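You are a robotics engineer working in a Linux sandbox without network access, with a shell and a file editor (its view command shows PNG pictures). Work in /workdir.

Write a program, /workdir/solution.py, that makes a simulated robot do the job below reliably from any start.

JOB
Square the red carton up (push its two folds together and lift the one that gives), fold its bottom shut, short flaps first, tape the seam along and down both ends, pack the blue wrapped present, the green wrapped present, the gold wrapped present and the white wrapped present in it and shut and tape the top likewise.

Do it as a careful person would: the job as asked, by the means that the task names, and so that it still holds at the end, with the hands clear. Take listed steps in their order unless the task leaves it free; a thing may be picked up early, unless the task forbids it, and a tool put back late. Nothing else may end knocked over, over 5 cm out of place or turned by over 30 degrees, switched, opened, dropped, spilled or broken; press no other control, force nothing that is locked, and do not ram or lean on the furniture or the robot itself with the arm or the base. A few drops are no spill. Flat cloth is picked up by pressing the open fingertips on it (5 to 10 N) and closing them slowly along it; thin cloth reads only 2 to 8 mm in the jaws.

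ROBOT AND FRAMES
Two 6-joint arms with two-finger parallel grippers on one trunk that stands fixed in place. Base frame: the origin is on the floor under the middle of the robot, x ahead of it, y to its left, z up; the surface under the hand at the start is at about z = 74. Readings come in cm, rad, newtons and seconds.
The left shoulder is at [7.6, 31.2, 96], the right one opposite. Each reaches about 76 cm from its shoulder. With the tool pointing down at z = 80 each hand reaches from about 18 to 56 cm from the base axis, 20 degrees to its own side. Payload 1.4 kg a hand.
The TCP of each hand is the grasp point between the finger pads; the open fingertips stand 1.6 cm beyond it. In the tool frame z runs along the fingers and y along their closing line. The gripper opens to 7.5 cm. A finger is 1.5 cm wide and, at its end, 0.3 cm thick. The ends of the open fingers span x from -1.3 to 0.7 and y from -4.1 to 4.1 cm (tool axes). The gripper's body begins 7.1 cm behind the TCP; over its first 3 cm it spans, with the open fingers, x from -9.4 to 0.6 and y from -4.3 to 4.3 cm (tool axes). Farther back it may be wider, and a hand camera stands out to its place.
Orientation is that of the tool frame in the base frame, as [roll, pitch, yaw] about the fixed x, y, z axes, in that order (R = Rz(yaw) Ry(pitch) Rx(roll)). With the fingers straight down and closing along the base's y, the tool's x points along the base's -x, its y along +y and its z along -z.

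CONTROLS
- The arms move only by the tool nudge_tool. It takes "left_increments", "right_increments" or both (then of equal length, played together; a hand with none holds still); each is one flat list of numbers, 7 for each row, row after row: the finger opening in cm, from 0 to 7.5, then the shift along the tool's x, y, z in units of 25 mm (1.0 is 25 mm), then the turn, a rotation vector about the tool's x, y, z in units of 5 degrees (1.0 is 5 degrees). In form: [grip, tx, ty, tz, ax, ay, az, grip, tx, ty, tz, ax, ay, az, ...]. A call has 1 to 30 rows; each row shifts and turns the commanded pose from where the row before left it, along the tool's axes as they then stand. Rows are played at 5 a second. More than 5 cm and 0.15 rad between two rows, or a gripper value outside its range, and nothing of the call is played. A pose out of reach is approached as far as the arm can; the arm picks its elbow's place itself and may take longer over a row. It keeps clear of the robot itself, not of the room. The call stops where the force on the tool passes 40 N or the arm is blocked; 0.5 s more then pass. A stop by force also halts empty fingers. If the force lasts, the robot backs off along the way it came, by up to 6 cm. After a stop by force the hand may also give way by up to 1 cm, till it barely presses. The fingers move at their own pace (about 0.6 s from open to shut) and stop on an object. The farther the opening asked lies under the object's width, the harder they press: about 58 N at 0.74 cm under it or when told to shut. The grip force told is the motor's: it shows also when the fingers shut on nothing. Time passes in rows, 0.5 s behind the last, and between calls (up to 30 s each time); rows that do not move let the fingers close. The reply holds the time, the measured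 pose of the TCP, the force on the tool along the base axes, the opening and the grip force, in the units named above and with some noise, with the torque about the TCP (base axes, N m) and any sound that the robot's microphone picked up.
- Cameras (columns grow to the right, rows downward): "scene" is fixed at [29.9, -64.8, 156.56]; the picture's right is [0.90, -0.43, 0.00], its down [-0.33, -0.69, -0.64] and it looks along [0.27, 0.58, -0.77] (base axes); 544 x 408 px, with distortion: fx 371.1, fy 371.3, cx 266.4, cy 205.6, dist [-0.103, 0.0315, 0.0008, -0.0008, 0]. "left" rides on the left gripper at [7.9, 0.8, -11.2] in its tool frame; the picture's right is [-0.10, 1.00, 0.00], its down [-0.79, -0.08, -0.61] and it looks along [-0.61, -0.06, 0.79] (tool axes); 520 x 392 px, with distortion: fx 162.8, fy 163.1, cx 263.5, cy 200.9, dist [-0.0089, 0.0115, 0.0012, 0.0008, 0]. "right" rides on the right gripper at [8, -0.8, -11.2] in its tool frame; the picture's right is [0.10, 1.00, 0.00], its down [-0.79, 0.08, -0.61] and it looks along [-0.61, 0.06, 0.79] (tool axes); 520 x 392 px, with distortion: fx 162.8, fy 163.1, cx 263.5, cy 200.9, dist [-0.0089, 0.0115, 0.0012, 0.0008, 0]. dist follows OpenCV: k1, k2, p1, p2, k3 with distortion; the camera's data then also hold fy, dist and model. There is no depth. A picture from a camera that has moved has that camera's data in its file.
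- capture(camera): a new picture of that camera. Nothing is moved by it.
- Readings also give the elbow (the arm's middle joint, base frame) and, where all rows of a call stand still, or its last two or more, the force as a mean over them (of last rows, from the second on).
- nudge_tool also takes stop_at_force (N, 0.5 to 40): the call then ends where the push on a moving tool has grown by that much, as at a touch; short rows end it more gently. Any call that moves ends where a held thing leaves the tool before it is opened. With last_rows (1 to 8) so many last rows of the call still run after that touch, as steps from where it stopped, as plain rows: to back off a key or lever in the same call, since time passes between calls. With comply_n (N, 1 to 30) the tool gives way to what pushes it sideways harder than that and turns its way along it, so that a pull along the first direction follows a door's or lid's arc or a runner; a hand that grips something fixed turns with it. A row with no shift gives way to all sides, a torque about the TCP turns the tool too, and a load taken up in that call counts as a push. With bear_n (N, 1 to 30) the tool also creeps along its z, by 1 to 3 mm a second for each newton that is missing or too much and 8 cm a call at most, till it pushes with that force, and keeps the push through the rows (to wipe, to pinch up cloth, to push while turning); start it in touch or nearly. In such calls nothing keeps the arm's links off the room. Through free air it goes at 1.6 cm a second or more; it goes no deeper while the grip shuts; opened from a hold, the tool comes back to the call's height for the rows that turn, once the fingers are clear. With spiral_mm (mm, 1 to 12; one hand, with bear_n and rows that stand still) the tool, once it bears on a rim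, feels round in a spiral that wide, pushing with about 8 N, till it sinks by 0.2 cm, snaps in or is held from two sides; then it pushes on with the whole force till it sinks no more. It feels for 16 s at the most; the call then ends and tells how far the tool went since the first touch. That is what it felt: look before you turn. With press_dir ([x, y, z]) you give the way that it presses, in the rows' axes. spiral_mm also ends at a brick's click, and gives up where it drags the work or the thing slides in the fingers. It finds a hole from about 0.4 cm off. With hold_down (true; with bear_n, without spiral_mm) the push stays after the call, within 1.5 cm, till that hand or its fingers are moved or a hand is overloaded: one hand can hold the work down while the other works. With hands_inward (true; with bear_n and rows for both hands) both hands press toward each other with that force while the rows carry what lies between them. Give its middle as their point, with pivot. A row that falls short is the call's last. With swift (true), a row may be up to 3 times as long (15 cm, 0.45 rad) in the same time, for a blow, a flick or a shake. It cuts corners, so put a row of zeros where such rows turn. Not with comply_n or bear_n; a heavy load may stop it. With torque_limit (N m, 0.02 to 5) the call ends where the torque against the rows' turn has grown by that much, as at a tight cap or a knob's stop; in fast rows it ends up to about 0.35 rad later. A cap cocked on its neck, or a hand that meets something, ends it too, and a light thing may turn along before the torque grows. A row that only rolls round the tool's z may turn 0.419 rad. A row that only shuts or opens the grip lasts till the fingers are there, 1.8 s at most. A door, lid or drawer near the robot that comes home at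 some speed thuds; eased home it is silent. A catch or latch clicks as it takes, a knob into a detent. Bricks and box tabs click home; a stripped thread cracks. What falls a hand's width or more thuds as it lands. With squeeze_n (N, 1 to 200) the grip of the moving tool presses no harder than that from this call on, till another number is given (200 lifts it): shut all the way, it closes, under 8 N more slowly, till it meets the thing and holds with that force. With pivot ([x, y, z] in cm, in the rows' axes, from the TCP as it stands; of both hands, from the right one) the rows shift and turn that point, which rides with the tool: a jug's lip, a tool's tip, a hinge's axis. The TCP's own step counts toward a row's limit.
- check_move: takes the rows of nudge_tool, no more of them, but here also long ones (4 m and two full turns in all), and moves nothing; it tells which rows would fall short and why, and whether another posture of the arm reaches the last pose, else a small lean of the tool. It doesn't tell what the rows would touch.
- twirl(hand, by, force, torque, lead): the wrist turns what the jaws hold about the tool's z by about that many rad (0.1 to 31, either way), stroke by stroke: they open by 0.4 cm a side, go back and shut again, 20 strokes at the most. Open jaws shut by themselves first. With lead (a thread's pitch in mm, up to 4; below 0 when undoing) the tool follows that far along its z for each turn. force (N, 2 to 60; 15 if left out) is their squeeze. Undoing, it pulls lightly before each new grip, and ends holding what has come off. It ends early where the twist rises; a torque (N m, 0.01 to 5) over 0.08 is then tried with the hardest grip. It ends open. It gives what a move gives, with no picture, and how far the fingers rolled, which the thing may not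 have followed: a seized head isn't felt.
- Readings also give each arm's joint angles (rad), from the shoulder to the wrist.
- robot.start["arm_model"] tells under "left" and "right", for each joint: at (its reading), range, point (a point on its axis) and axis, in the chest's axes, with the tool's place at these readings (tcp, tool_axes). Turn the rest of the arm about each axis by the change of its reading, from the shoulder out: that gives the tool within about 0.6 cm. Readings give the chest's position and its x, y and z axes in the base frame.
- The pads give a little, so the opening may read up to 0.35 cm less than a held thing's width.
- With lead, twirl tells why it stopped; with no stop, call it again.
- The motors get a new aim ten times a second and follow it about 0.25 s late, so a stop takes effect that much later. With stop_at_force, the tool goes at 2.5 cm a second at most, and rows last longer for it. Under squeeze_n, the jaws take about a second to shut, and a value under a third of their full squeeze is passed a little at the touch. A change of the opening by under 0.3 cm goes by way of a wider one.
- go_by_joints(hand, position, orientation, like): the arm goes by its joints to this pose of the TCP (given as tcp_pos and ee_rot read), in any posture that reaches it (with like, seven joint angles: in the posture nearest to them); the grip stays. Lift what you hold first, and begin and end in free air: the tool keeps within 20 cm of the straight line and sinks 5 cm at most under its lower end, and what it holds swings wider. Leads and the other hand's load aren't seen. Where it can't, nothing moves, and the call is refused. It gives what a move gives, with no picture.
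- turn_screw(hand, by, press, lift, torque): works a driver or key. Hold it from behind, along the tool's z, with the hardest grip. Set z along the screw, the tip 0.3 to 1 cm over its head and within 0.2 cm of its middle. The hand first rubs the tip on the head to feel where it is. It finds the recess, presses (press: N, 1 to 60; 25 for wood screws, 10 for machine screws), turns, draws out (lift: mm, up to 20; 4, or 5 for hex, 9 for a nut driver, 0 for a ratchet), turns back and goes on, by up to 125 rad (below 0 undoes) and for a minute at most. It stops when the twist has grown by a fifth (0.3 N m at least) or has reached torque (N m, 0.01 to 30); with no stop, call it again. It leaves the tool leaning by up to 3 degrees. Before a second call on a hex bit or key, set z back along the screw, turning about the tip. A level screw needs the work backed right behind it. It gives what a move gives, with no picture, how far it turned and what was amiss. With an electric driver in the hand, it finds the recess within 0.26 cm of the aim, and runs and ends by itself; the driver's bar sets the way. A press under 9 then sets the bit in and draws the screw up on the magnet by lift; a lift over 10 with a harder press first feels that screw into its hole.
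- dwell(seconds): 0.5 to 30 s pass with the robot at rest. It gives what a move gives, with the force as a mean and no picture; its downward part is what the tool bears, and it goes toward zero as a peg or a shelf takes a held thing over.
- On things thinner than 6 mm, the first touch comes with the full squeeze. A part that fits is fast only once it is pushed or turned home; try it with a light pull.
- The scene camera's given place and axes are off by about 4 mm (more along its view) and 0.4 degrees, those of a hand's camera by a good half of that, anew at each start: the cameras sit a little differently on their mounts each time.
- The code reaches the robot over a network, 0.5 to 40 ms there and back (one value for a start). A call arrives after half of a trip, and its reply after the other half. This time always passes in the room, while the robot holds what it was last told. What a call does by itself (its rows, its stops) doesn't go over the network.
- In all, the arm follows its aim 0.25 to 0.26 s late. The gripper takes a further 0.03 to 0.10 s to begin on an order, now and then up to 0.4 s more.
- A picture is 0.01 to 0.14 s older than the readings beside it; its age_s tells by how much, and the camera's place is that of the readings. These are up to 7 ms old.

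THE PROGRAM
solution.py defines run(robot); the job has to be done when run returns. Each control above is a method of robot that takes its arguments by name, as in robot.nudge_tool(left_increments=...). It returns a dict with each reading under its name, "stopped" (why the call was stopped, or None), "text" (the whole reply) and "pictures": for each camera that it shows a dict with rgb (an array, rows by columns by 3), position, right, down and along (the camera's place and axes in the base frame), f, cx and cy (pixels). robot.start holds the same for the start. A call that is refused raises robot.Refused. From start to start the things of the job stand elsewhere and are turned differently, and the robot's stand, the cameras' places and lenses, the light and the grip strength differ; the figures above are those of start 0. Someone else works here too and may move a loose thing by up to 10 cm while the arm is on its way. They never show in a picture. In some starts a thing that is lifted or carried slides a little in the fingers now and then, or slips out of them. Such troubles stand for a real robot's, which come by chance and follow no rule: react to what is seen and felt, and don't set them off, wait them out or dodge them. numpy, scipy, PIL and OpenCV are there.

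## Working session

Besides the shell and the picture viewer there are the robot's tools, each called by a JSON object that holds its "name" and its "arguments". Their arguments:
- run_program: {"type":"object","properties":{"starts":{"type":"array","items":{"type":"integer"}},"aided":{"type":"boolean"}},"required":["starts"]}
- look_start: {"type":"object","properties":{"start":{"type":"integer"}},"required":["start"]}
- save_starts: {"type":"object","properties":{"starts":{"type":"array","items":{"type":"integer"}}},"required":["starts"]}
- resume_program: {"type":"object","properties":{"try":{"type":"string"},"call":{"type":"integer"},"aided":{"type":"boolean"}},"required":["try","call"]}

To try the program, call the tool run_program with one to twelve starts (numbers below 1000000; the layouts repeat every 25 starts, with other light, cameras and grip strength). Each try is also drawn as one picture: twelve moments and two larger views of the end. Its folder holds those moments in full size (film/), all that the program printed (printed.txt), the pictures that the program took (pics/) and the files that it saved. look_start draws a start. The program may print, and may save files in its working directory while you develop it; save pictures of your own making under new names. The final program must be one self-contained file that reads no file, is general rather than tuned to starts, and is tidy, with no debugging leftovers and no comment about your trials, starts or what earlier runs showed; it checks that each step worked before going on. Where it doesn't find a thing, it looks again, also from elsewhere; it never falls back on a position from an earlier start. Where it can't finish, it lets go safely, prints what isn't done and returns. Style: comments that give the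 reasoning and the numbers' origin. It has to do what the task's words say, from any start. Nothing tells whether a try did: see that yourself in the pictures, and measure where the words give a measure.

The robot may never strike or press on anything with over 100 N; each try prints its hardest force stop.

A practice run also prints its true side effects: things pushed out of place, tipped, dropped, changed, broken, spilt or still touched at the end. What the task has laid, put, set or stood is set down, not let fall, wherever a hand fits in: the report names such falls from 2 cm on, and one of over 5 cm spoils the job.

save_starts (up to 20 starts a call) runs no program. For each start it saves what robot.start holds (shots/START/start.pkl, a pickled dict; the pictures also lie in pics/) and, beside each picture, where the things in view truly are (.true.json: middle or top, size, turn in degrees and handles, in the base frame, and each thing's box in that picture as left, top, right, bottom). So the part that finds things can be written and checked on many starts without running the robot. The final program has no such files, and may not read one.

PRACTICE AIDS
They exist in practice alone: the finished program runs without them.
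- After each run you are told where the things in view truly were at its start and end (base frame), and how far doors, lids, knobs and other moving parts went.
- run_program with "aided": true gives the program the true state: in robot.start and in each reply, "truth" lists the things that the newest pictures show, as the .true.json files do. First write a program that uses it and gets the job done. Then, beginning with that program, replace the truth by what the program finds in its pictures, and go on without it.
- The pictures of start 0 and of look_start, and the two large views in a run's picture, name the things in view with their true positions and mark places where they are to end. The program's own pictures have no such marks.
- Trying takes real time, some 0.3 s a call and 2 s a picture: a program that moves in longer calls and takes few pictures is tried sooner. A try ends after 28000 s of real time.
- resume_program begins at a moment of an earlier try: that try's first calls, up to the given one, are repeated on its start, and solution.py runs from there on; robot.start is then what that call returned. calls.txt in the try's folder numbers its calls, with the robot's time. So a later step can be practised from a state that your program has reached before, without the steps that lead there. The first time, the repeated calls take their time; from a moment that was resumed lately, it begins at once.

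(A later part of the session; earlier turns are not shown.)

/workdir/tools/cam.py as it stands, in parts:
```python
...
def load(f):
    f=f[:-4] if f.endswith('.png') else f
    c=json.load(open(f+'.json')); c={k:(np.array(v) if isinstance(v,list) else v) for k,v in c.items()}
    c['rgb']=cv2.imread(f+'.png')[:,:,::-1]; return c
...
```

View /workdir/view/a.jpg

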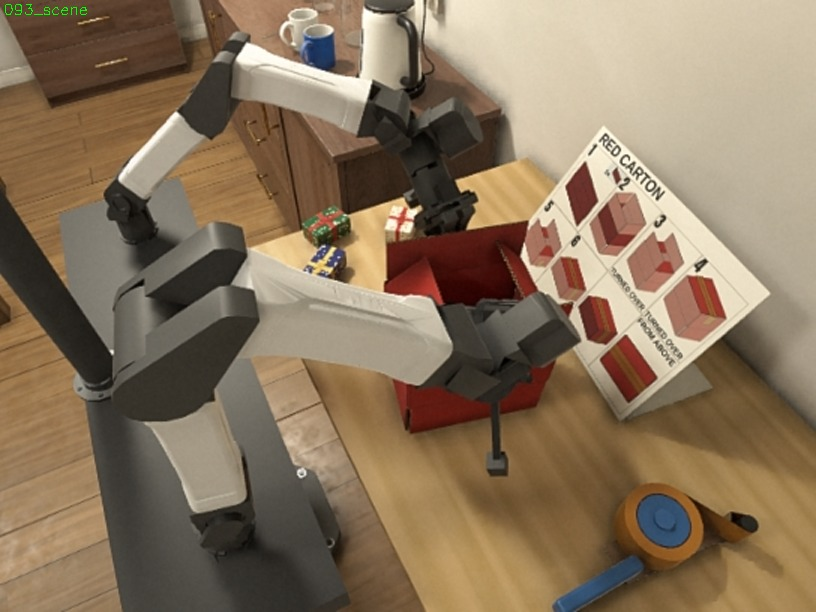

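```bash
cd /workdir; ls; ls src tools runs; wc -l src/*; cat src/base0.py
```

```text
pics
runs
shots
solution.py
src
start0
tools
view
runs:
002_start1
004_start0
005_start0
006_start0
007_start0
008_start21
009_start21
010_start21
011_start21
012_start22
013_start22
014_start22
015_start21
016_start21
017_start21
018_start21
019_start21
020_start21
021_start21

src:
base0.py
e1.py
flaps.py
sq.py
turn.py

tools:
cam.py
dry.py
last.sh
lay.py
mk.sh
mont.py
off.py
rec.py
sheet.py
  162 src/base0.py
    5 src/e1.py
   63 src/flaps.py
   34 src/sq.py
   30 src/turn.py
  294 total
import numpy as np, cv2, json, pickle, time
from scipy.spatial.transform import Rotation as Rot
np.set_printoptions(precision=2, suppress=True, linewidth=160)
def unit(v):
    v=np.asarray(v,float); return v/np.linalg.norm(v)
def rv(v): return Rot.from_rotvec(v).as_matrix()
def lg(R): return Rot.from_matrix(R).as_rotvec()
def frame(z,x):
    z=unit(z); x=np.asarray(x,float); x=unit(x-z*(x@z)); return np.column_stack([x,np.cross(z,x),z])
class Kin:
    def __init__(s,m,chest):
        k=[0,1,3,4,5,6]
        s.at=np.array(m['at'])[k]; s.lim=np.array(m['range'])[k]
        s.pt=np.array(m['point'])[k]+chest; s.ax=np.array([unit(m['axis'][i]) for i in k])
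        s.tcp=np.array(m['tcp'])+chest; s.R=Rot.from_matrix(np.array(m['tool_axes']).T).as_matrix()
        s.K=[np.array([[0,-a[2],a[1]],[a[2],0,-a[0]],[-a[1],a[0],0]]) for a in s.ax]
        s.K2=[K@K for K in s.K]
    def fk(s,q,full=False):
        R=np.eye(3); t=np.zeros(3); P=[];A=[]
        for i in range(6):
            P.append(R@s.pt[i]+t); A.append(R@s.ax[i])
            d=q[i]-s.at[i]; Q=np.eye(3)+np.sin(d)*s.K[i]+(1-np.cos(d))*s.K2[i]
            t=t+R@(s.pt[i]-Q@s.pt[i]); R=R@Q
        p=R@s.tcp+t
        if full: return p,R@s.R,np.array(P),np.array(A)
        return p,R@s.R
    def ik(s,p,R,q,n=60):
        q=np.array(q,float)
        for _ in range(n):
            pp,RR,P,A=s.fk(q,True)
            e=np.r_[p-pp,20*lg(R@RR.T)]
            if np.abs(e).max()<1e-3: break
            J=np.vstack([np.cross(A,pp-P).T,20*A.T])
            dq=np.linalg.solve(J.T@J+0.5*np.eye(6),J.T@e)
            dq*=min(1,0.3/np.abs(dq).max())
            q=np.clip(q+dq,s.lim[:,0],s.lim[:,1])
        return q,np.linalg.norm(e)


LOG=open('log.txt','w') if __name__!='offline' else None
def log(*a): print(*a,file=LOG,flush=True)
def f1(v,d=1): return ','.join('%.*f'%(d,x) for x in v)
KJ=np.array([80,80,80,10,10,10.]); QUIET=[False]; QH=np.array([0,0.3,1.5,1.2,1.57,0])
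TIP=np.array([0,0,1.6]); X,Y,Z=np.eye(3); O=np.zeros(3)
def tip(p,R): return np.array(p)-R@TIP
def cs(a): return np.cos(np.radians(a)),np.sin(np.radians(a))
def az(a): return np.array([*cs(a),0])
class Arm:
    def __init__(s,b,h,kin):
        s.b,s.h,s.kin=b,h,kin; s.load=None; s.at=TIP; s.F=O; s.grip=min(7.5,b.last[h+'_finger_gap']); s.sync()
    def joints(s): return np.array(s.b.last[s.h+'_joint angles'])[[0,1,3,4,5,6]]
    def pose(s): return np.array(s.b.last[s.h+'_tcp_pos'],float),Rot.from_euler('xyz',s.b.last[s.h+'_ee_rot']).as_matrix()
    def sync(s): s.cmd=s.pose(); s.q=s.joints(); s.qc=s.q; s.p,s.R=s.cmd; s.F=O
    def point(s,at=None): p,R=s.pose(); return p+R@(s.at if at is None else at)
    def aimed(s,at=None): return s.p+s.R@(s.at if at is None else at)
    def lead(s,q,F):
        p,R,P,A=s.kin.fk(q,True); tau=np.cross(A,p+R@s.at-P)@F
        if s.load: tau=tau+np.cross(A,p+R@s.load[1]-P)@(s.load[0]*Z)
        return tau/100/KJ
    def force(s):
        q=s.joints(); p,R,P,A=s.kin.fk(q,True); w=1/np.array([.6,.6,.6,.07,.07,.07])
        return np.linalg.lstsq(np.cross(A,p+R@s.at-P)/100*w[:,None],(s.qc-q-s.lead(q,O))*KJ*w,rcond=None)[0]
    def solve(s,p,R):
        best=None
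        for q0 in (s.q,QH):
            q,e=s.kin.ik(np.array(p,float),R,q0,150)
            if best is None or e<best[1]-0.01: best=(q,e)
        return best
    def line(s,x,R=None,grip=None,step=3.0,F=O,after=None,n=None,at=None):
        """rows that take the tool point to x"""
        at=s.at if at is None else at
        p0,R0,g0,F0=after[-1] if after else (s.p,s.R,s.grip,s.F); R=R0 if R is None else R; g=g0 if grip is None else grip
        x0=p0+R0@at; x=np.array(x,float); w=lg(R0.T@R); F=np.array(F,float)
        n=n or int(max(1,np.ceil(max(np.linalg.norm(x-x0),np.linalg.norm(x-R@at-p0))/step),np.ceil(np.linalg.norm(w)/min(0.12,0.06*step)),np.ceil(np.linalg.norm(F-F0)/(2.5*step))))
        out=list(after or [])
        for i in range(1,n+1):
            Ri=R0@rv(w*i/n); out.append((x0+(x-x0)*i/n-Ri@at,Ri,g,F0+(F-F0)*i/n))
        return out
    def swing(s,x,R,grip=None,at=None):
        p=np.array(x,float)-R@(s.at if at is None else at); k=s.kin; q,e=s.solve(p,R)
        if e>0.4: raise RuntimeError('cannot reach %s %s %s %.1f'%(s.h,p,q,e))
        q0=s.q; g=s.grip if grip is None else grip; out=[]; last=(s.p,s.R); prev=None
        for t in np.linspace(0,1,201)[1:]:
            c=k.fk(q0+(q-q0)*t)
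            if prev is not None and (np.linalg.norm(c[0]-last[0])>3.8 or np.linalg.norm(lg(c[1]@last[1].T))>.125): out.append(prev+(g,O)); last=prev
            prev=c
        return out+[prev+(g,O)]
    def rows(s,path):
        out=[]
        for p,R,g,F in path:
            s.q,e=s.kin.ik(p,R,s.q)
            if e>0.4: raise RuntimeError('IK short %s %s %s %.1f'%(s.h,p,s.q,e))
            s.qc=np.clip(s.q+s.lead(s.q,F),s.kin.lim[:,0]+.005,s.kin.lim[:,1]-.005); pc,Rc=s.kin.fk(s.qc); p0,R0=s.cmd
            d=R0.T@(pc-p0); w=lg(R0.T@Rc); k=min(1,4.9/max(1e-9,np.linalg.norm(d)),.148/max(1e-9,np.linalg.norm(w))); d*=k; w*=k
            out+=[g]+list(d/2.5)+list(w/np.radians(5)); s.cmd=(p0+R0@d,R0@rv(w)); s.p,s.R,s.grip,s.F=p,R,g,F
        return [float(x) for x in out]
    def move(s,x,R=None,grip=None,step=3.0,F=O,**kw): return s.b.play({s:s.line(x,R,grip,step,F)},**kw)
    def go(s,x,R,grip=None): return s.b.play({s:s.swing(x,R,grip)})
    def by(s,d,**kw): return s.move(s.aimed()+np.array(d,float),**kw)
    def look(s,target,dist,dirn,up=(0,0,1)):
        d=unit(dirn); up=np.array(up,float); up=unit(up-d*(up@d)); c,n=cs(18)
        R=frame(d*c-up*n,-(up*c+d*n)); s.b.play({s:s.swing(np.array(target)-dist*d,R,at=np.array([8,0,-11.2]))}); return s.b.shot(s.h)
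class Bot:
    def __init__(s,robot):
        s.r=robot; s.last=robot.start; s.n=0; s.rec=[]
        am=robot.start.get('arm_model') or pickle.load(open('/workdir/shots/0/start.pkl','rb'))['arm_model']
        s.L,s.R=[Arm(s,h,Kin(am[h],np.array([0,0,96.]))) for h in ('left','right')]
    def restore(s,run,n):
        x=[x for x in pickle.load(open('/workdir/runs/%s/rec.pkl'%run,'rb')) if x['n']==n][0]; s.n=n
        for a in (s.L,s.R):
            if 'arms' in x: a.__dict__.update(x['arms'][a.h])
    def took(s,r,what):
        s.last=r; s.n+=1
        s.rec.append({**{k:v for k,v in r.items() if k!='pictures'},'what':what,'n':s.n,'arms':{a.h:{k:v for k,v in a.__dict__.items() if k not in('b','kin')} for a in (s.L,s.R)}})
        pickle.dump(s.rec,open('rec.pkl','wb'))
        extra=[l[:150] for l in r['text'].split('\n') if not l.startswith(('time_s','left_','right_','chest','taken','stops so')) and 'allow a turn' not in l]
        if extra: log('   !!',s.n,extra)
    def shot(s,c):
        r=s.r.capture(camera=c); s.took({**s.last,**r},'shot '+c); return r['pictures'][c]
    def dwell(s,t): s.took(s.r.dwell(seconds=t),'dwell')
    def play(s,paths,**kw):
        n=max(len(v) for v in paths.values())
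        for k in range(0,n,30):
            args={a.h+'_increments':a.rows((v+[v[-1]]*(n-len(v)))[k:k+30]) for a,v in paths.items()}
            r=s.r.nudge_tool(**args,**kw); s.last=r; bad=r['stopped'] or 'out of reach' in r['text']
            if bad:
                for a in paths: a.sync()
            s.took(r,'move')
            for a in paths:
                if not QUIET[0]: log(s.n,a.h[0],f1(a.point()),'e',f1(a.point()-a.aimed()),f1(np.degrees(lg(a.pose()[1]@a.R.T)),0),'F',f1(a.force()),'g%.1f'%r[a.h+'_finger_gap'])
            if bad: return False
        return True
    def truth(s,name): return ([t for t in s.last.get('truth',[]) if t['name']==name]+[None])[0]
    def show(s,*names):
        for t in s.last.get('truth',[]):
            if any(n in t['name'] for n in names): log('     ',t['name'],{k:v for k,v in t.items() if k in('centre','yaw','tilt','handles','now')})
    def box(s):
        T={t['name'][4:].replace('carton ',''):t for t in s.last.get('truth',[]) if 'red carton' in t['name']}; c=T.get('carton')
        log('    B',(f1(c['centre']),c['yaw'],c['tilt']) if c else None,' '.join('%s%.0f'%(''.join(w[0] for w in k.split()[:2]),t['now']) for k,t in sorted(T.items()) if 'now' in t and abs(t['now'])>.5 and k not in('back wall',)))
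        return T

LIM=np.array([[-2.58,3.02],[-1.54,2.06],[.03,3.05],[-1.536,1.536],[.035,3.107],[-2.06,2.06]])
import itertools
def aik(side,p,R):
    """side +1 left, -1 right; p (...,3), R (...,3,3) -> q (...,6), margin"""
    z=R[...,2]; x=R[...,0]; W=p-16.63*z-4.4*x-np.array([6,30*side,96.])
    psi=np.arctan2(W[...,1],W[...,0]); c,s=np.cos(psi),np.sin(psi)
    r=np.stack([c,s,0*c],-1); l=np.stack([-s,c,0*c],-1)
    yaw=np.arcsin(np.clip((z*l).sum(-1),-1,1)); phi=np.arctan2(-z[...,2],(z*r).sum(-1))
    n=np.sin(phi)[...,None]*r+np.cos(phi)[...,None]*Z
    roll=np.arctan2((np.cross(-n,x)*z).sum(-1),(-n*x).sum(-1))
    a=(W*r).sum(-1)-2-7.4*np.cos(phi); h=W[...,2]+7.4*np.sin(phi); d=np.hypot(a,h); l1=26.4; l2=np.hypot(24.5,6); 
    ce=(d*d-l1*l1-l2*l2)/(2*l1*l2); el=np.arccos(np.clip(ce,-1,1))
    q2=np.arctan2(a,h)-np.arctan2(l2*np.sin(el),l1+l2*np.cos(el)); q3=el+np.arctan2(6,24.5)
    q=np.stack([-side*psi,q2,q3,phi-q2-q3+np.pi/2,np.pi/2+side*yaw,-side*roll],-1)
    lim=LIM
    m=np.minimum(q-lim[:,0],lim[:,1]-q); m[...,2]=np.minimum(m[...,2],(l1+l2-d)/10)
    return q,m
def handpts(g):
    h=g/2
    P=[(.7,s*(h+.3),1.6) for s in(1,-1)]+[(x,s*(h+2.35),z) for s in(1,-1) for x,z in((.7,-5.5),(-5,-5.5))]+[(x,s*4.3,z) for s in(1,-1) for x in(.6,-9.4) for z in(-7.1,-9.5)]+[(9.2,s*1.9,z) for s in(1,-1) for z in(-10,-12.5)]+[(-4.4+a,b,-17) for a,b in((4,0),(-4,0),(0,4),(0,-4))]
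    return np.array(P)
```

```bash
cd /workdir; cat src/flaps.py src/e1.py src/turn.py src/sq.py; cat tools/mk.sh tools/dry.py tools/last.sh
```

```text
def ori(a,el,r):
    a,el,r=[np.radians(np.asarray(v,float))[...,None] for v in np.broadcast_arrays(a,el,r)]
    f=X*np.cos(a)+Y*np.sin(a); z=f*np.cos(el)-Z*np.sin(el); x=-f*np.sin(el)-Z*np.cos(el); y=np.cross(z,x)
    x=x*np.cos(r)+y*np.sin(r); return np.stack([x,np.cross(z,x),z],-1)
def grid(*a): return np.array(list(itertools.product(*a)),float)
def pick(arm,G,fn,ts,pen=0,at=TIP):
    side=1 if arm.h=='left' else -1; w=np.full(len(G),.3)
    for t in ts:
        x,R=fn(G.T,t); w=np.minimum(w,aik(side,x-R@at,R)[1].min(1))
    i=(w-pen).argmax(); log('pick',arm.h,'%.2f'%w[i],G[i]); return lambda t:fn(G[i],t)
def follow(b,fns,ts,n,grip=None,F=None):
    paths={}
    for a,fn in fns.items():
        path=None
        for t in ts: path=a.line(*fn(t),grip,after=path,n=n,F=O if F is None else F[a])
        paths[a]=path
    return b.play(paths)
def shorts(b,C,yaw,rim,over=133):
    fns={}
    for a,side in((b.L,1),(b.R,-1)):
        def fn(g,ang,side=side):
            n=az(yaw-side*90); s,c=cs(ang)[::-1]; u=np.clip(ang/over,0,1); r=5.5-u
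            x=C+(rim-.35)*Z-11*n+r*(s*n+c*Z)+.7*(s*Z-c*n)+1.5*az(yaw)
            return x,ori(yaw-side*(90-g[0]*(1-u)-g[1]*u),g[2]*(1-u)+g[3]*u,0)
        G=grid(range(0,45,8),range(0,35,8),range(0,40,10),(52,60,68)); a.at=TIP
        fns[a]=pick(a,G,fn,(-35,0,45,90,over),pen=G[:,0]*.002+G[:,1]*.004)
    b.play({a:a.swing(*f(-35),0) for a,f in fns.items()})
    for ts in((-15,0,15,30,45),(60,75,90)): follow(b,fns,ts,3); b.box()
    follow(b,fns,(75,60,45,30),2); b.box()
    follow(b,fns,(60,90,105,120,over),3); b.box(); b.shot('scene')
    follow(b,fns,(110,90,70,50),2); b.box()
    b.play({a:a.line(a.aimed()+side*8*az(yaw+90)+2*Z) for a,side in((b.L,1),(b.R,-1))}); b.box()
def swivel(b,a,C0,y0,C1,y1,rim):
    """pinch the long flap that lies toward -az(y0)"""
    def fn(g,t):
        u=np.clip(t,0,1); y=y0+(y1-y0)*u; n=az(y); d=az(y+90); C=C0+(C1-C0)*u
        ti,bend=[np.radians(np.asarray(v))[...,None] for v in (g[1],g[2]*(1-u)+g[3]*u)]
        up=Z*np.cos(bend)-n*np.sin(bend); yy=(n*np.cos(bend)+Z*np.sin(bend))*np.asarray(g[4])[...,None]; z=-up*np.cos(ti)+d*np.sin(ti)
        x=C+rim*Z-8.17*n+np.asarray(g[0])[...,None]*d+up*(5.9+3.5*abs(t-u))
        return x,np.stack([np.cross(yy,z),yy,z],-1)
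    G=grid((-6,-3,0,3,6),range(-50,51,10),range(-16,17,8),range(-16,17,8),(1,-1)); a.at=TIP
    f=pick(a,G,fn,(-1,0,.25,.5,.75,1,2),pen=abs(G[:,0])*.005+abs(G[:,2:4]).sum(1)*.004)
    a.go(*f(-1),5); follow(b,{a:f},[0],5); follow(b,{a:f},[0],5,grip=0); b.box()
    follow(b,{a:f},np.linspace(0,1,11)[1:],3); b.box(); follow(b,{a:f},[1],4,grip=4); follow(b,{a:f},[2],3); b.box()
def longs(b,C,yaw,rim):
    fns={}
    for a,side in((b.L,1),(b.R,-1)):
        def fn(g,ang,side=side):
            n=az(yaw-side*90); s,c=cs(ang)[::-1]; u=np.clip(ang/90,0,1); r=6
            x=C+rim*Z-8*n+r*(s*n+c*Z)+.6*(s*Z-c*n)
            return x,ori(yaw-side*(90-g[0]),g[1]*(1-u)+g[2]*u,0)
        G=grid(range(0,50,8),range(0,40,10),(30,36)); a.at=TIP
        fns[a]=pick(a,G,fn,(-35,0,45,90),pen=G[:,0]*.002)
    b.play({a:a.swing(*f(-35),0) for a,f in fns.items()})
    for ts in((-15,0,10),(20,30),(40,50),(60,70),(80,90)):
        paths={}
        for (a,f),side in zip(fns.items(),(1,-1)):
            path=None
            for t in ts:
                n=az(yaw-side*90); c,s=cs(t); path=a.line(*f(t),F=(c*n-s*Z)*np.interp(t,[0,30,90],[0,4,7]),after=path,n=3)
            paths[a]=path
        b.play(paths); b.box()
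    return fns
def run(robot):
    b=Bot(robot); b.restore('020_start21',62); L,R=b.L,b.R; QUIET[0]=True
    C=np.array([44.45,-17.9,0]); rim=92.2
    R.go([38,-36,104],ori(45,20,0)); QUIET[0]=False
    longs(b,C,-10,rim); b.shot('scene'); b.box()
def clamp_pose(side,C,Rb,hw,rho,al,sg):
    """Rb: frame with y = clamp axis (to the left); rho,al arrays"""
    inw=-side*Rb[:,1]; c,s=np.cos(np.radians(rho))[...,None],np.sin(np.radians(rho))[...,None]; rad=Rb[:,0]*c-Rb[:,2]*s; ca,sa=np.cos(np.radians(al))[...,None],np.sin(np.radians(al))[...,None]
    z=inw*ca+rad*sa; x=np.asarray(sg)[...,None]*(-rad*ca+inw*sa); R=np.stack([x,np.cross(z,x),z],-1); return C-inw*hw-z*1.6,R
def turn(b,C0,y0,C1,y1,hw,dr,top,gap=6,P=8,lowl=5):
    L,R=b.L,b.R; ts=np.linspace(0,1,13); C0=np.array(C0,float); C1=np.array(C1,float)
    def fr(t):
        u=np.clip((t-.15)/.7,0,1); C=C0+(C1-C0)*u; C[2]=np.interp(t,[0,.15,.5,.85,1],[C0[2],C0[2]+3,top,C1[2]+3,C1[2]])
        return C,rv(Z*np.radians(y0+(y1-y0)*u))@rv(Y*np.radians(dr*u)),u
    G=np.array(list(itertools.product(range(-45,150,8),range(5,50,8),range(5,50,8),(1,-1))),float); G=G[(G[:,3]>0)|(G[:,1:3].max(1)<36)]; par={}
    for a,side in((L,1),(R,-1)):
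        w=np.full(len(G),9.)
        for t in ts:
            C,Rb,u=fr(t); p,Rt=clamp_pose(side,C,Rb,hw,G[:,0],G[:,1]*(1-u)+G[:,2]*u,G[:,3]); q,m=aik(side,p,Rt)
            low=(np.einsum('nij,kj->nki',Rt,handpts(gap)[2:])+p[:,None])[...,2].min(1)-74
            w=np.minimum(w,np.minimum(m.min(1),(low-(lowl if side>0 else 1.5))/8+.1))
        par[a]=(side,G[w.argmax()]); log('clamp',a.h,'%.2f'%w.max(),G[w.argmax()]); a.at=TIP
    def at(a,t,out=0,F=0):
        side,g=par[a]; C,Rb,u=fr(t); p,Rt=clamp_pose(side,C,Rb,hw+out,g[0],g[1]*(1-u)+g[2]*u,g[3]); return p+Rt@TIP,Rt,-side*Rb[:,1]*F
    def seg(lst,step):
        paths={}
        for a in(L,R):
            path=None
            for k in lst: x,Rt,F=at(a,*k); path=a.line(x,Rt,gap,F=F,after=path,n=step)
            paths[a]=path
        return b.play(paths)
    b.play({a:a.swing(at(a,0,4)[0]+8*Z,at(a,0)[1],gap) for a in(L,R)})
    seg([(0,3)],5); seg([(0,.5,0)],5); seg([(0,.3,2)],6); seg([(0,.3,P)],4); b.box()
    seg([(t,.3,P) for t in ts[1:7]],3); b.shot('scene'); b.box(); seg([(t,.3,P) for t in ts[7:-1]],3); b.box(); seg([(1,.3,P)],8); b.box()
    seg([(1,.3,0)],4); seg([(1,3)],4); b.box()
def square(b,over):
    L,R=b.L,b.R; QUIET[0]=True
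    tl,gl,tr,gr=40,0,40,.75
    b.shot('scene'); T=b.truth('red carton')
    c=np.array(T['centre'][:2]+[74]); e=az(T['yaw']); t=np.cross(Z,e)
    F1=c-11*e-2*t; F2=c+27*e-2*t
    RL=frame(e*np.tan(np.radians(tl))-Z+0.15*t,-t); RR=frame(-e*np.tan(np.radians(tr))-Z+0.15*t,-t)
    L.at=TIP+[0,np.sign(RL[2,1])*-(gl/2+.3),0]; R.at=TIP+[0,np.sign(RR[2,1])*-(gr/2+.3),0]
    A=F1-.6*cs(tl)[0]*e; B=F2+(.6+gr)*cs(tr)[0]*e
    b.play({L:L.swing(A-1.2*e+3*Z,RL,gl),R:R.swing(B+1.2*e+3*Z,RR,gr)})
    b.play({L:L.line(A-1.2*e,F=-2*Z,step=.6),R:R.line(B+1.2*e,F=-2*Z,step=.6)})
    A[2]=L.point()[2]; B[2]=R.point()[2]
    for P,up in [(1,0),(7,0),(7,2.5),(10,2.5),(13,2.5),(16,2.5),(19,2.5),(22,2.5)]:
        ok=b.play({L:L.line(A,F=P*e-(3 if P>1 else 1)*Z,step=.5 if P>1 else .15),R:R.line(B+up*Z,F=-P*e-(0 if up else 1)*Z,step=.5 if P>1 else .15)})
        if b.truth('red carton left wall')['now']>8: break
    A=L.point(); A[2]=74; R.at=TIP; H=A+(22+.46)*e+.35*Z
    def arc(a,r=16): return H+r*(cs(a)[0]*e+cs(a)[1]*Z)
    off=R.point()-arc(11); log('P',P,'off',off@e,off[2])
    def st(a): log(b.n,a,'R e',f1(R.point()-R.aimed()),'F',f1([R.force()@e,R.force()[2]])); b.box()
    for a,P in [(20,9),(30,6),(45,4),(60,3),(70,3)]:
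        b.play({L:L.line(A,F=P*e-2*Z,step=1),R:R.line(arc(a)+off*(1-a/140),F=-P*e,step=1)})
    st(70)
    zt=RR[:,2]; nest=1.0*zt
    b.play({L:L.line(A,F=3*e-2*Z),R:R.line(arc(75)+nest,grip=3,F=3*zt,step=.4)}); st(75)
    R.move(arc(88)+nest,F=-2*e-5*Z,step=1); st(88)
    L.move(A-5*e+2*Z,step=1.5); L.by(-7*e+12*Z)
    for a in list(range(100,over,12))+[over]:
        R.move(arc(a)+nest,F=-1*e-4*Z,step=1); st(a)
    for a in list(range(over-15,90,-15))+[90]:
        R.move(arc(a)+nest-.5*zt,step=1); st(a)
    b.shot('scene')
    for a in (80,70):
        R.move(arc(a)+nest-2*zt,step=1); st(a)
    R.by(-6*zt); st('off'); b.dwell(10); b.box(); b.shot('scene')
cd /workdir; cat src/base0.py src/turn.py src/flaps.py src/e1.py > solution.py; tools/dry.py $1 $2; grep -E 'pick|clamp' /tmp/dry/log.txt
#!/usr/bin/env python3
"""dry.py run call : plays solution.py on ideal arms, with the world frozen"""
import sys,os,pickle,numpy as np,runpy
sys.path.insert(0,'/workdir/tools'); from off import KIN,Rot,aik,AM
run,n=sys.argv[1],int(sys.argv[2]); os.makedirs('/tmp/dry',exist_ok=True); os.chdir('/tmp/dry')
rec=pickle.load(open('/workdir/runs/%s/rec.pkl'%run,'rb')); x=[x for x in rec if x['n']==n][0]
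tr={}
for y in rec:
    if y['n']<=n: tr.update({t['name']+str(t.get('size')):t for t in y.get('truth',[])})
class Fake:
    Refused=RuntimeError
    def __init__(s):
        s.start={k:v for k,v in x.items() if k not in('arms','what','n')}; s.start['truth']=list(tr.values()); s.r=dict(s.start,text='',stopped=None); s.cmd={h:x['arms'][h]['cmd'] for h in KIN}; s.t=0
    def capture(s,camera): return dict(s.r,pictures={camera:{}})
    def dwell(s,seconds): return s.r
    def nudge_tool(s,**k):
        s.r=dict(s.r)
        for h in KIN:
            if h+'_increments' not in k: continue
            p,R=s.cmd[h]
            for row in np.reshape(k[h+'_increments'],(-1,7)): p=p+R@row[1:4]*2.5; R=R@Rot.from_rotvec(row[4:]*np.radians(5)).as_matrix()
            s.cmd[h]=(p,R); q=aik(1 if h=='left' else -1,p,R)[0]
            s.r.update({h+'_tcp_pos':p,h+'_ee_rot':Rot.from_matrix(R).as_euler('xyz'),h+'_joint angles':np.insert(q,2,0),h+'_finger_gap':row[0]})
        return s.r
try: runpy.run_path('/workdir/solution.py')['run'](Fake()); print('dry ok')
except Exception as e:
    import traceback; print(''.join('  line %d %s\n'%(f.lineno,f.line[:140]) for f in traceback.extract_tb(e.__traceback__) if f.filename.endswith('solution.py') and f.name not in('play','rows','move','by','go')),repr(e)); sys.exit(1)
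#!/bin/bash
# last.sh ncols scale npics
cd /workdir; R=$(ls -d runs/*|tail -1); cut -c1-220 $R/log.txt | grep -v ' shot '
[ -n "$3" ] && FLIP=1 tools/sheet.py view/a.jpg $1 $2 $(ls $R/pics/*.png | tail -$3)
```

```bash
cd /workdir; ls runs/021_start21 runs/021_start21/pics runs/021_start21/film; cat runs/021_start21/log.txt | cut -c1-200; cat tools/sheet.py tools/cam.py tools/off.py tools/rec.py; cat runs/020_start21/log.txt | cut -c1-160
```

```text
runs/021_start21:
calls.txt
film
film.png
log.txt
pics
printed.txt
rec.pkl
solution.py

runs/021_start21/film:
00_76s.png
01_82s.png
02_88s.png
03_94s.png
04_99s.png
05_111s.png
06_111s.png
07_114s.png
08_122s.png
09_129s.png
10_129s.png
11_129s.png

runs/021_start21/pics:
083_scene.json
083_scene.png
093_scene.json
093_scene.png
pick left 0.30 [ 0. 20. 30.]
pick right 0.30 [16. 20. 30.]
64 l 46.4,-6.3,96.9 e -0.1,-0.1,0.1 -0,-0,-0 F -0.2,0.5,0.1 g0.0
64 r 42.0,-29.7,96.6 e -0.4,-0.0,-0.2 0,0,-0 F 0.4,0.4,-0.2 g0.0
65 l 46.1,-9.8,97.9 e 0.3,0.7,-0.4 1,0,1 F -0.8,-2.3,-0.6 g0.0
65 r 43.2,-25.7,98.1 e 0.0,-0.4,-0.1 -0,-1,-0 F 0.5,2.0,-1.0 g0.0
    B ('46.9,-9.9,87.7', 166.0, 92) bb4 bt1 fb3 ft2 lb42 lt1 lw90 rb53 rw90
66 l 47.0,-9.8,97.3 e 1.6,2.6,-0.4 2,1,4 F -1.0,-11.1,-4.3 g0.0
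66 r 44.2,-25.4,98.1 e 0.7,-2.0,0.4 -2,-2,-3 F 4.3,10.7,-6.5 g0.0
    B ('48.0,-10.1,87.1', 165.0, 90) bb4 bt1 fb3 ft2 lb42 lt1 lw90 rb53 rw90
67 l 48.1,-9.9,97.2 e 3.0,4.3,0.6 3,0,7 F -0.6,-16.8,-9.3 g0.0
67 r 45.7,-25.4,97.9 e 1.9,-3.7,1.4 -4,-5,-6 F 6.9,15.1,-12.0 g0.0
    B ('49.2,-10.1,87.1', 166.0, 90) bb4 fb3 ft3 lb42 lt1 lw90 rb53 rw90
68 l 48.8,-10.0,95.6 e 3.9,5.4,0.8 5,-0,9 F -0.2,-18.4,-12.5 g0.0
68 r 46.3,-25.7,95.2 e 2.3,-5.3,0.4 -8,-4,-9 F 6.0,15.7,-12.4 g0.0
    B ('49.3,-10.1,87.1', 166.0, 90) bb4 bt-1 fb3 ft3 lb42 lt1 lw90 rb53 rw90
   !! 69 ['stopped in row 6 (left hand): the force on the tool passed its limit at 40 N (the readings are from after the stop); the commanded pose is now the mea']
69 l 50.0,-9.5,91.3 e 0.0,0.0,0.0 0,0,0 F 0.0,0.0,0.0 g0.0
69 r 47.0,-26.9,92.1 e 0.0,0.0,0.0 0,0,0 F 0.0,0.0,0.0 g0.0
    B ('49.3,-10.1,87.1', 166.0, 90) bb1 fb1 ft1 lb42 lt1 lw89 rb53 rw89
    B ('49.3,-10.2,87.1', 166.0, 90) bb1 fb1 ft1 lb42 lt1 lw89 rb53 rw89
#!/usr/bin/env python3
"""sheet.py out cols scale files..."""
import sys,cv2,numpy as np,os
out,cols,sc=sys.argv[1],int(sys.argv[2]),float(sys.argv[3]); ims=[]
for f in sys.argv[4:]:
    crop=None
    if '@' in f: f,c=f.split('@'); crop=[int(x) for x in c.split(',')]
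    im=cv2.imread(f)
    if 'right' in f or 'left' in f:
        if os.environ.get('FLIP'): im=im[::-1,::-1].copy()
    if crop: im=im[crop[1]:crop[3],crop[0]:crop[2]]
    im=cv2.resize(im,None,fx=sc,fy=sc,interpolation=cv2.INTER_CUBIC if sc>1 else cv2.INTER_AREA)
    cv2.putText(im,os.path.basename(f)[:-4],(3,14),0,0.5,(0,255,0),1); ims.append(im)
H=max(i.shape[0] for i in ims);W=max(i.shape[1] for i in ims)
ims=[cv2.copyMakeBorder(i,0,H-i.shape[0],0,W-i.shape[1],0) for i in ims]
while len(ims)%cols: ims.append(ims[0]*0)
cv2.imwrite(out,np.vstack([np.hstack(ims[i:i+cols]) for i in range(0,len(ims),cols)]),[1,92])
import numpy as np,cv2,json
def load(f):
    f=f[:-4] if f.endswith('.png') else f
    c=json.load(open(f+'.json')); c={k:(np.array(v) if isinstance(v,list) else v) for k,v in c.items()}
    c['rgb']=cv2.imread(f+'.png')[:,:,::-1]; return c
def proj(c,P):
    d=np.asarray(P,float)-c['position']; z=d@c['along']; z=np.where(z>1e-3,z,1e-3); x=d@c['right']/z; y=d@c['down']/z
    k1,k2,p1,p2,k3=c['dist']; r=np.minimum(x*x+y*y,6); f=1+r*(k1+r*(k2+r*k3))
    return np.stack([c['cx']+c['f']*(x*f+2*p1*x*y+p2*(r+2*x*x)),c['cy']+c['fy']*(y*f+p1*(r+2*y*y)+2*p2*x*y)],-1)
def ray(c,uv):
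    K=np.array([[c['f'],0,c['cx']],[0,c['fy'],c['cy']],[0,0,1]])
    n=cv2.undistortPoints(np.array(uv,float).reshape(-1,1,2),K,np.array(c['dist'],float)).reshape(-1,2)
    return n[:,:1]*c['right']+n[:,1:]*c['down']+c['along']
def onz(c,uv,z):
    d=ray(c,uv); return c['position']+d*((z-c['position'][2])/d[:,2:])
def ortho(c,z,x0,x1,y0,y1,s=20,grid=2):
    X,Y=np.meshgrid(x1-np.arange(int((x1-x0)*s))/s,y1-np.arange(int((y1-y0)*s))/s,indexing='ij')
    uv=proj(c,np.stack([X,Y,X*0+z],-1)).astype(np.float32)
    im=cv2.remap(np.ascontiguousarray(c['rgb'][:,:,::-1]),uv[...,0],uv[...,1],cv2.INTER_CUBIC)
    im=(255*(im/255.)**0.7).astype(np.uint8)
    if grid:
        for x in range(int(np.ceil(x0/grid)*grid),int(x1),grid):
            cv2.putText(im,str(x),(0,int((x1-x)*s)+4),0,0.4,(0,255,255),1)
            for y in range(int(np.ceil(y0/grid)*grid),int(y1),grid): cv2.circle(im,(int((y1-y)*s),int((x1-x)*s)),1,(0,255,255),-1)
        for y in range(int(np.ceil(y0/grid)*grid),int(y1),grid): cv2.putText(im,str(y),(int((y1-y)*s)-12,12),0,0.4,(0,255,255),1)
    return im
import sys; sys.path.insert(0,'/workdir/tools')
G={'__name__':'offline'}; exec(open('/workdir/src/base0.py').read(),G); globals().update({k:v for k,v in G.items() if not k.startswith('__')})
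AM=pickle.load(open('/workdir/shots/0/start.pkl','rb'))['arm_model']
KIN={h:Kin(AM[h],np.array([0,0,96.])) for h in ('left','right')}

#!/usr/bin/env python3
"""rec.py run from to : tool point, error and force of each call"""
import sys,glob; sys.path.insert(0,'/workdir/tools')
from off import *
run=glob.glob('/workdir/runs/%s*'%sys.argv[1])[0]
class B: pass
for x in pickle.load(open(run+'/rec.pkl','rb')):
    if int(sys.argv[2])<=x['n']<=int(sys.argv[3]) and not x['what'].startswith('shot'):
        b=B(); b.last=x; s=str(x['n'])
        for h in ('left','right'):
            a=Arm(b,h,KIN[h]); a.__dict__.update(x['arms'][h]); s+=' | %s e %s F %s'%(f1(a.point()),f1(a.point()-a.aimed()),f1(a.force()))
        print(s)
pick left 0.30 [ 0. 16. 20. 52.]
pick right 0.30 [16.  0. 20. 52.]
    B ('36.7,-14.8,87.1', -103.0, 90) bt2 fb1 lb21 lt1 lw87 rb27 rw87
    B ('37.1,-15.2,87.1', -104.0, 90) bt3 fb1 lb52 lt1 lw90 rb68 rw90
    B ('36.2,-15.2,87.1', -102.0, 90) bt1 lb25 lt1 lw85 rb32 rw85
    B ('36.9,-15.7,87.1', -103.0, 90) bb-2 bt5 lb83 lt1 lw88 rb105 rw88
    B ('36.5,-15.7,87.1', -103.0, 90) bb-2 bt1 fb-1 lb46 lt1 lw86 rb53 rw86
    B ('36.5,-15.7,87.1', -102.0, 90) bb-2 bt1 fb-1 lb42 lt1 lw86 rb53 rw86
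    B ('36.5,-15.7,87.1', -102.0, 90) bb-2 bt1 fb-1 lb42 lt1 lw86 rb53 rw86
pick right 0.30 [ 0. 40.  0.  0. -1.]
    B ('35.7,-14.7,87.2', -102.0, 90) bb-2 ft1 lb42 lt1 lw87 rb53 rw87
    B ('46.1,-10.1,87.6', 170.0, 91) bb-2 fb2 ft1 lb42 lt1 lw88 rb53 rw88
    B ('46.1,-9.9,87.1', 170.0, 90) bb-1 fb2 ft1 lb42 lt1 lw88 rb53 rw88
    B ('46.1,-9.9,87.1', 170.0, 90) bb-1 fb2 ft1 lb42 lt1 lw88 rb53 rw88
```

View /workdir/start0/pics/000_scene.png

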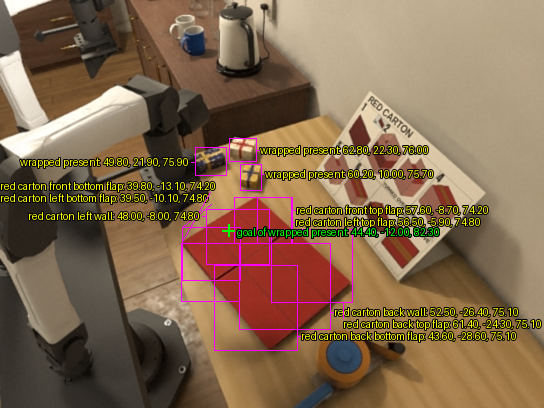

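```bash
cd /workdir; tools/sheet.py view/a.jpg 2 1.4 runs/021_start21/film/0[48]*.png runs/021_start21/film/11*.png runs/021_start21/pics/083_scene.png; python3 -c "
import pickle
r=pickle.load(open('runs/021_start21/rec.pkl','rb'))
for t in r[-1]['truth']: print(t)
"
```

```text
{'name': 'red carton', 'centre': [49.3, -10.2, 87.1], 'size': [22.0, 10.1, 0.4], 'yaw': 166.0, 'tilt': 90, 'foot_top_z': [82.1, 92.2]}
{'name': 'wrapped present', 'centre': [34.8, 13.7, 75.9], 'size': [11.5, 5.2, 3.8], 'yaw': 39.0, 'tilt': 0, 'foot_top_z': [74.0, 77.8]}
{'name': 'wrapped present', 'centre': [40.6, 25.3, 76.0], 'size': [8.5, 5.5, 4.0], 'yaw': 15.0, 'tilt': 0, 'foot_top_z': [74.0, 78.0]}
{'name': 'wrapped present', 'centre': [54.7, 18.6, 76.0], 'size': [7.5, 5.4, 4.0], 'yaw': 50.0, 'tilt': 0, 'foot_top_z': [74.0, 78.0]}
{'name': 'red carton back bottom flap', 'centre': [45.2, -26.0, 96.3], 'handles': [[41.8, -25.0, 99.5]], 'moves': 'turns', 'axis': [-0.97, 0.24, 0.0], 'pivot': [45.2, -26.0, 92.2], 'now': 1.2, 'shut_open': [90.0, 0.0]}
{'name': 'red carton front bottom flap', 'centre': [49.3, -10.3, 96.3], 'handles': [[52.7, -11.2, 99.5]], 'moves': 'turns', 'axis': [0.97, -0.24, 0.0], 'pivot': [49.3, -10.2, 92.2], 'now': 1.3, 'shut_open': [90.0, 0.0]}
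{'name': 'red carton back wall', 'centre': [45.2, -26.0, 87.1], 'moves': 'turns', 'axis': [0.0, 0.0, 1.0], 'pivot': [34.6, -23.2, 87.1], 'now': 90.6, 'shut_open': [90.0, 0.0]}
{'name': 'red carton left bottom flap', 'centre': [55.5, -20.1, 94.9], 'handles': [[52.8, -22.1, 97.3]], 'moves': 'turns', 'axis': [-0.25, -0.97, 0.0], 'pivot': [58.1, -20.8, 91.8], 'now': 41.5, 'shut_open': [90.0, 0.0]}
{'name': 'red carton right bottom flap', 'centre': [39.5, -16.2, 94.3], 'handles': [[42.7, -14.4, 96.2]], 'moves': 'turns', 'axis': [0.25, 0.97, 0.0], 'pivot': [36.4, -15.4, 91.8], 'now': 52.7, 'shut_open': [90.0, 0.0]}
{'name': 'red carton front top flap', 'centre': [49.3, -10.2, 78.0], 'handles': [[49.2, -10.3, 74.8]], 'moves': 'turns', 'axis': [-0.97, 0.24, 0.0], 'pivot': [49.3, -10.2, 82.1], 'now': 1.0, 'shut_open': [90.0, 0.0]}
{'name': 'red carton back top flap', 'centre': [45.2, -26.0, 78.0], 'handles': [[45.2, -26.0, 74.8]], 'moves': 'turns', 'axis': [0.97, -0.24, 0.0], 'pivot': [45.2, -26.0, 82.1], 'now': 0.2, 'shut_open': [90.0, 0.0]}
{'name': 'red carton left wall', 'centre': [58.1, -20.8, 87.1], 'moves': 'turns', 'axis': [0.0, 0.0, 1.0], 'pivot': [56.0, -28.5, 87.1], 'now': 89.4, 'shut_open': [90.0, 0.0]}
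{'name': 'red carton right wall', 'centre': [36.4, -15.4, 87.1], 'moves': 'turns', 'axis': [0.0, 0.0, 1.0], 'pivot': [38.6, -7.7, 87.1], 'now': 89.4, 'shut_open': [90.0, 0.0]}
{'name': 'red carton left top flap', 'centre': [58.0, -20.8, 78.4], 'handles': [[58.0, -20.7, 75.2]], 'moves': 'turns', 'axis': [0.25, 0.97, 0.0], 'pivot': [58.1, -20.8, 82.5], 'now': 1.2, 'shut_open': [90.0, 0.0]}
{'name': 'red carton right top flap', 'centre': [36.4, -15.4, 78.4], 'handles': [[36.4, -15.4, 75.2]], 'moves': 'turns', 'axis': [-0.25, -0.97, 0.0], 'pivot': [36.4, -15.4, 82.5], 'now': -0.0, 'shut_open': [90.0, 0.0]}
{'name': 'carton leaflet', 'centre': [78.5, -18.0, 87.3], 'size': [42.0, 19.3, 26.5], 'yaw': -98.0, 'tilt': 0, 'foot_top_z': [74.0, 100.5]}
```

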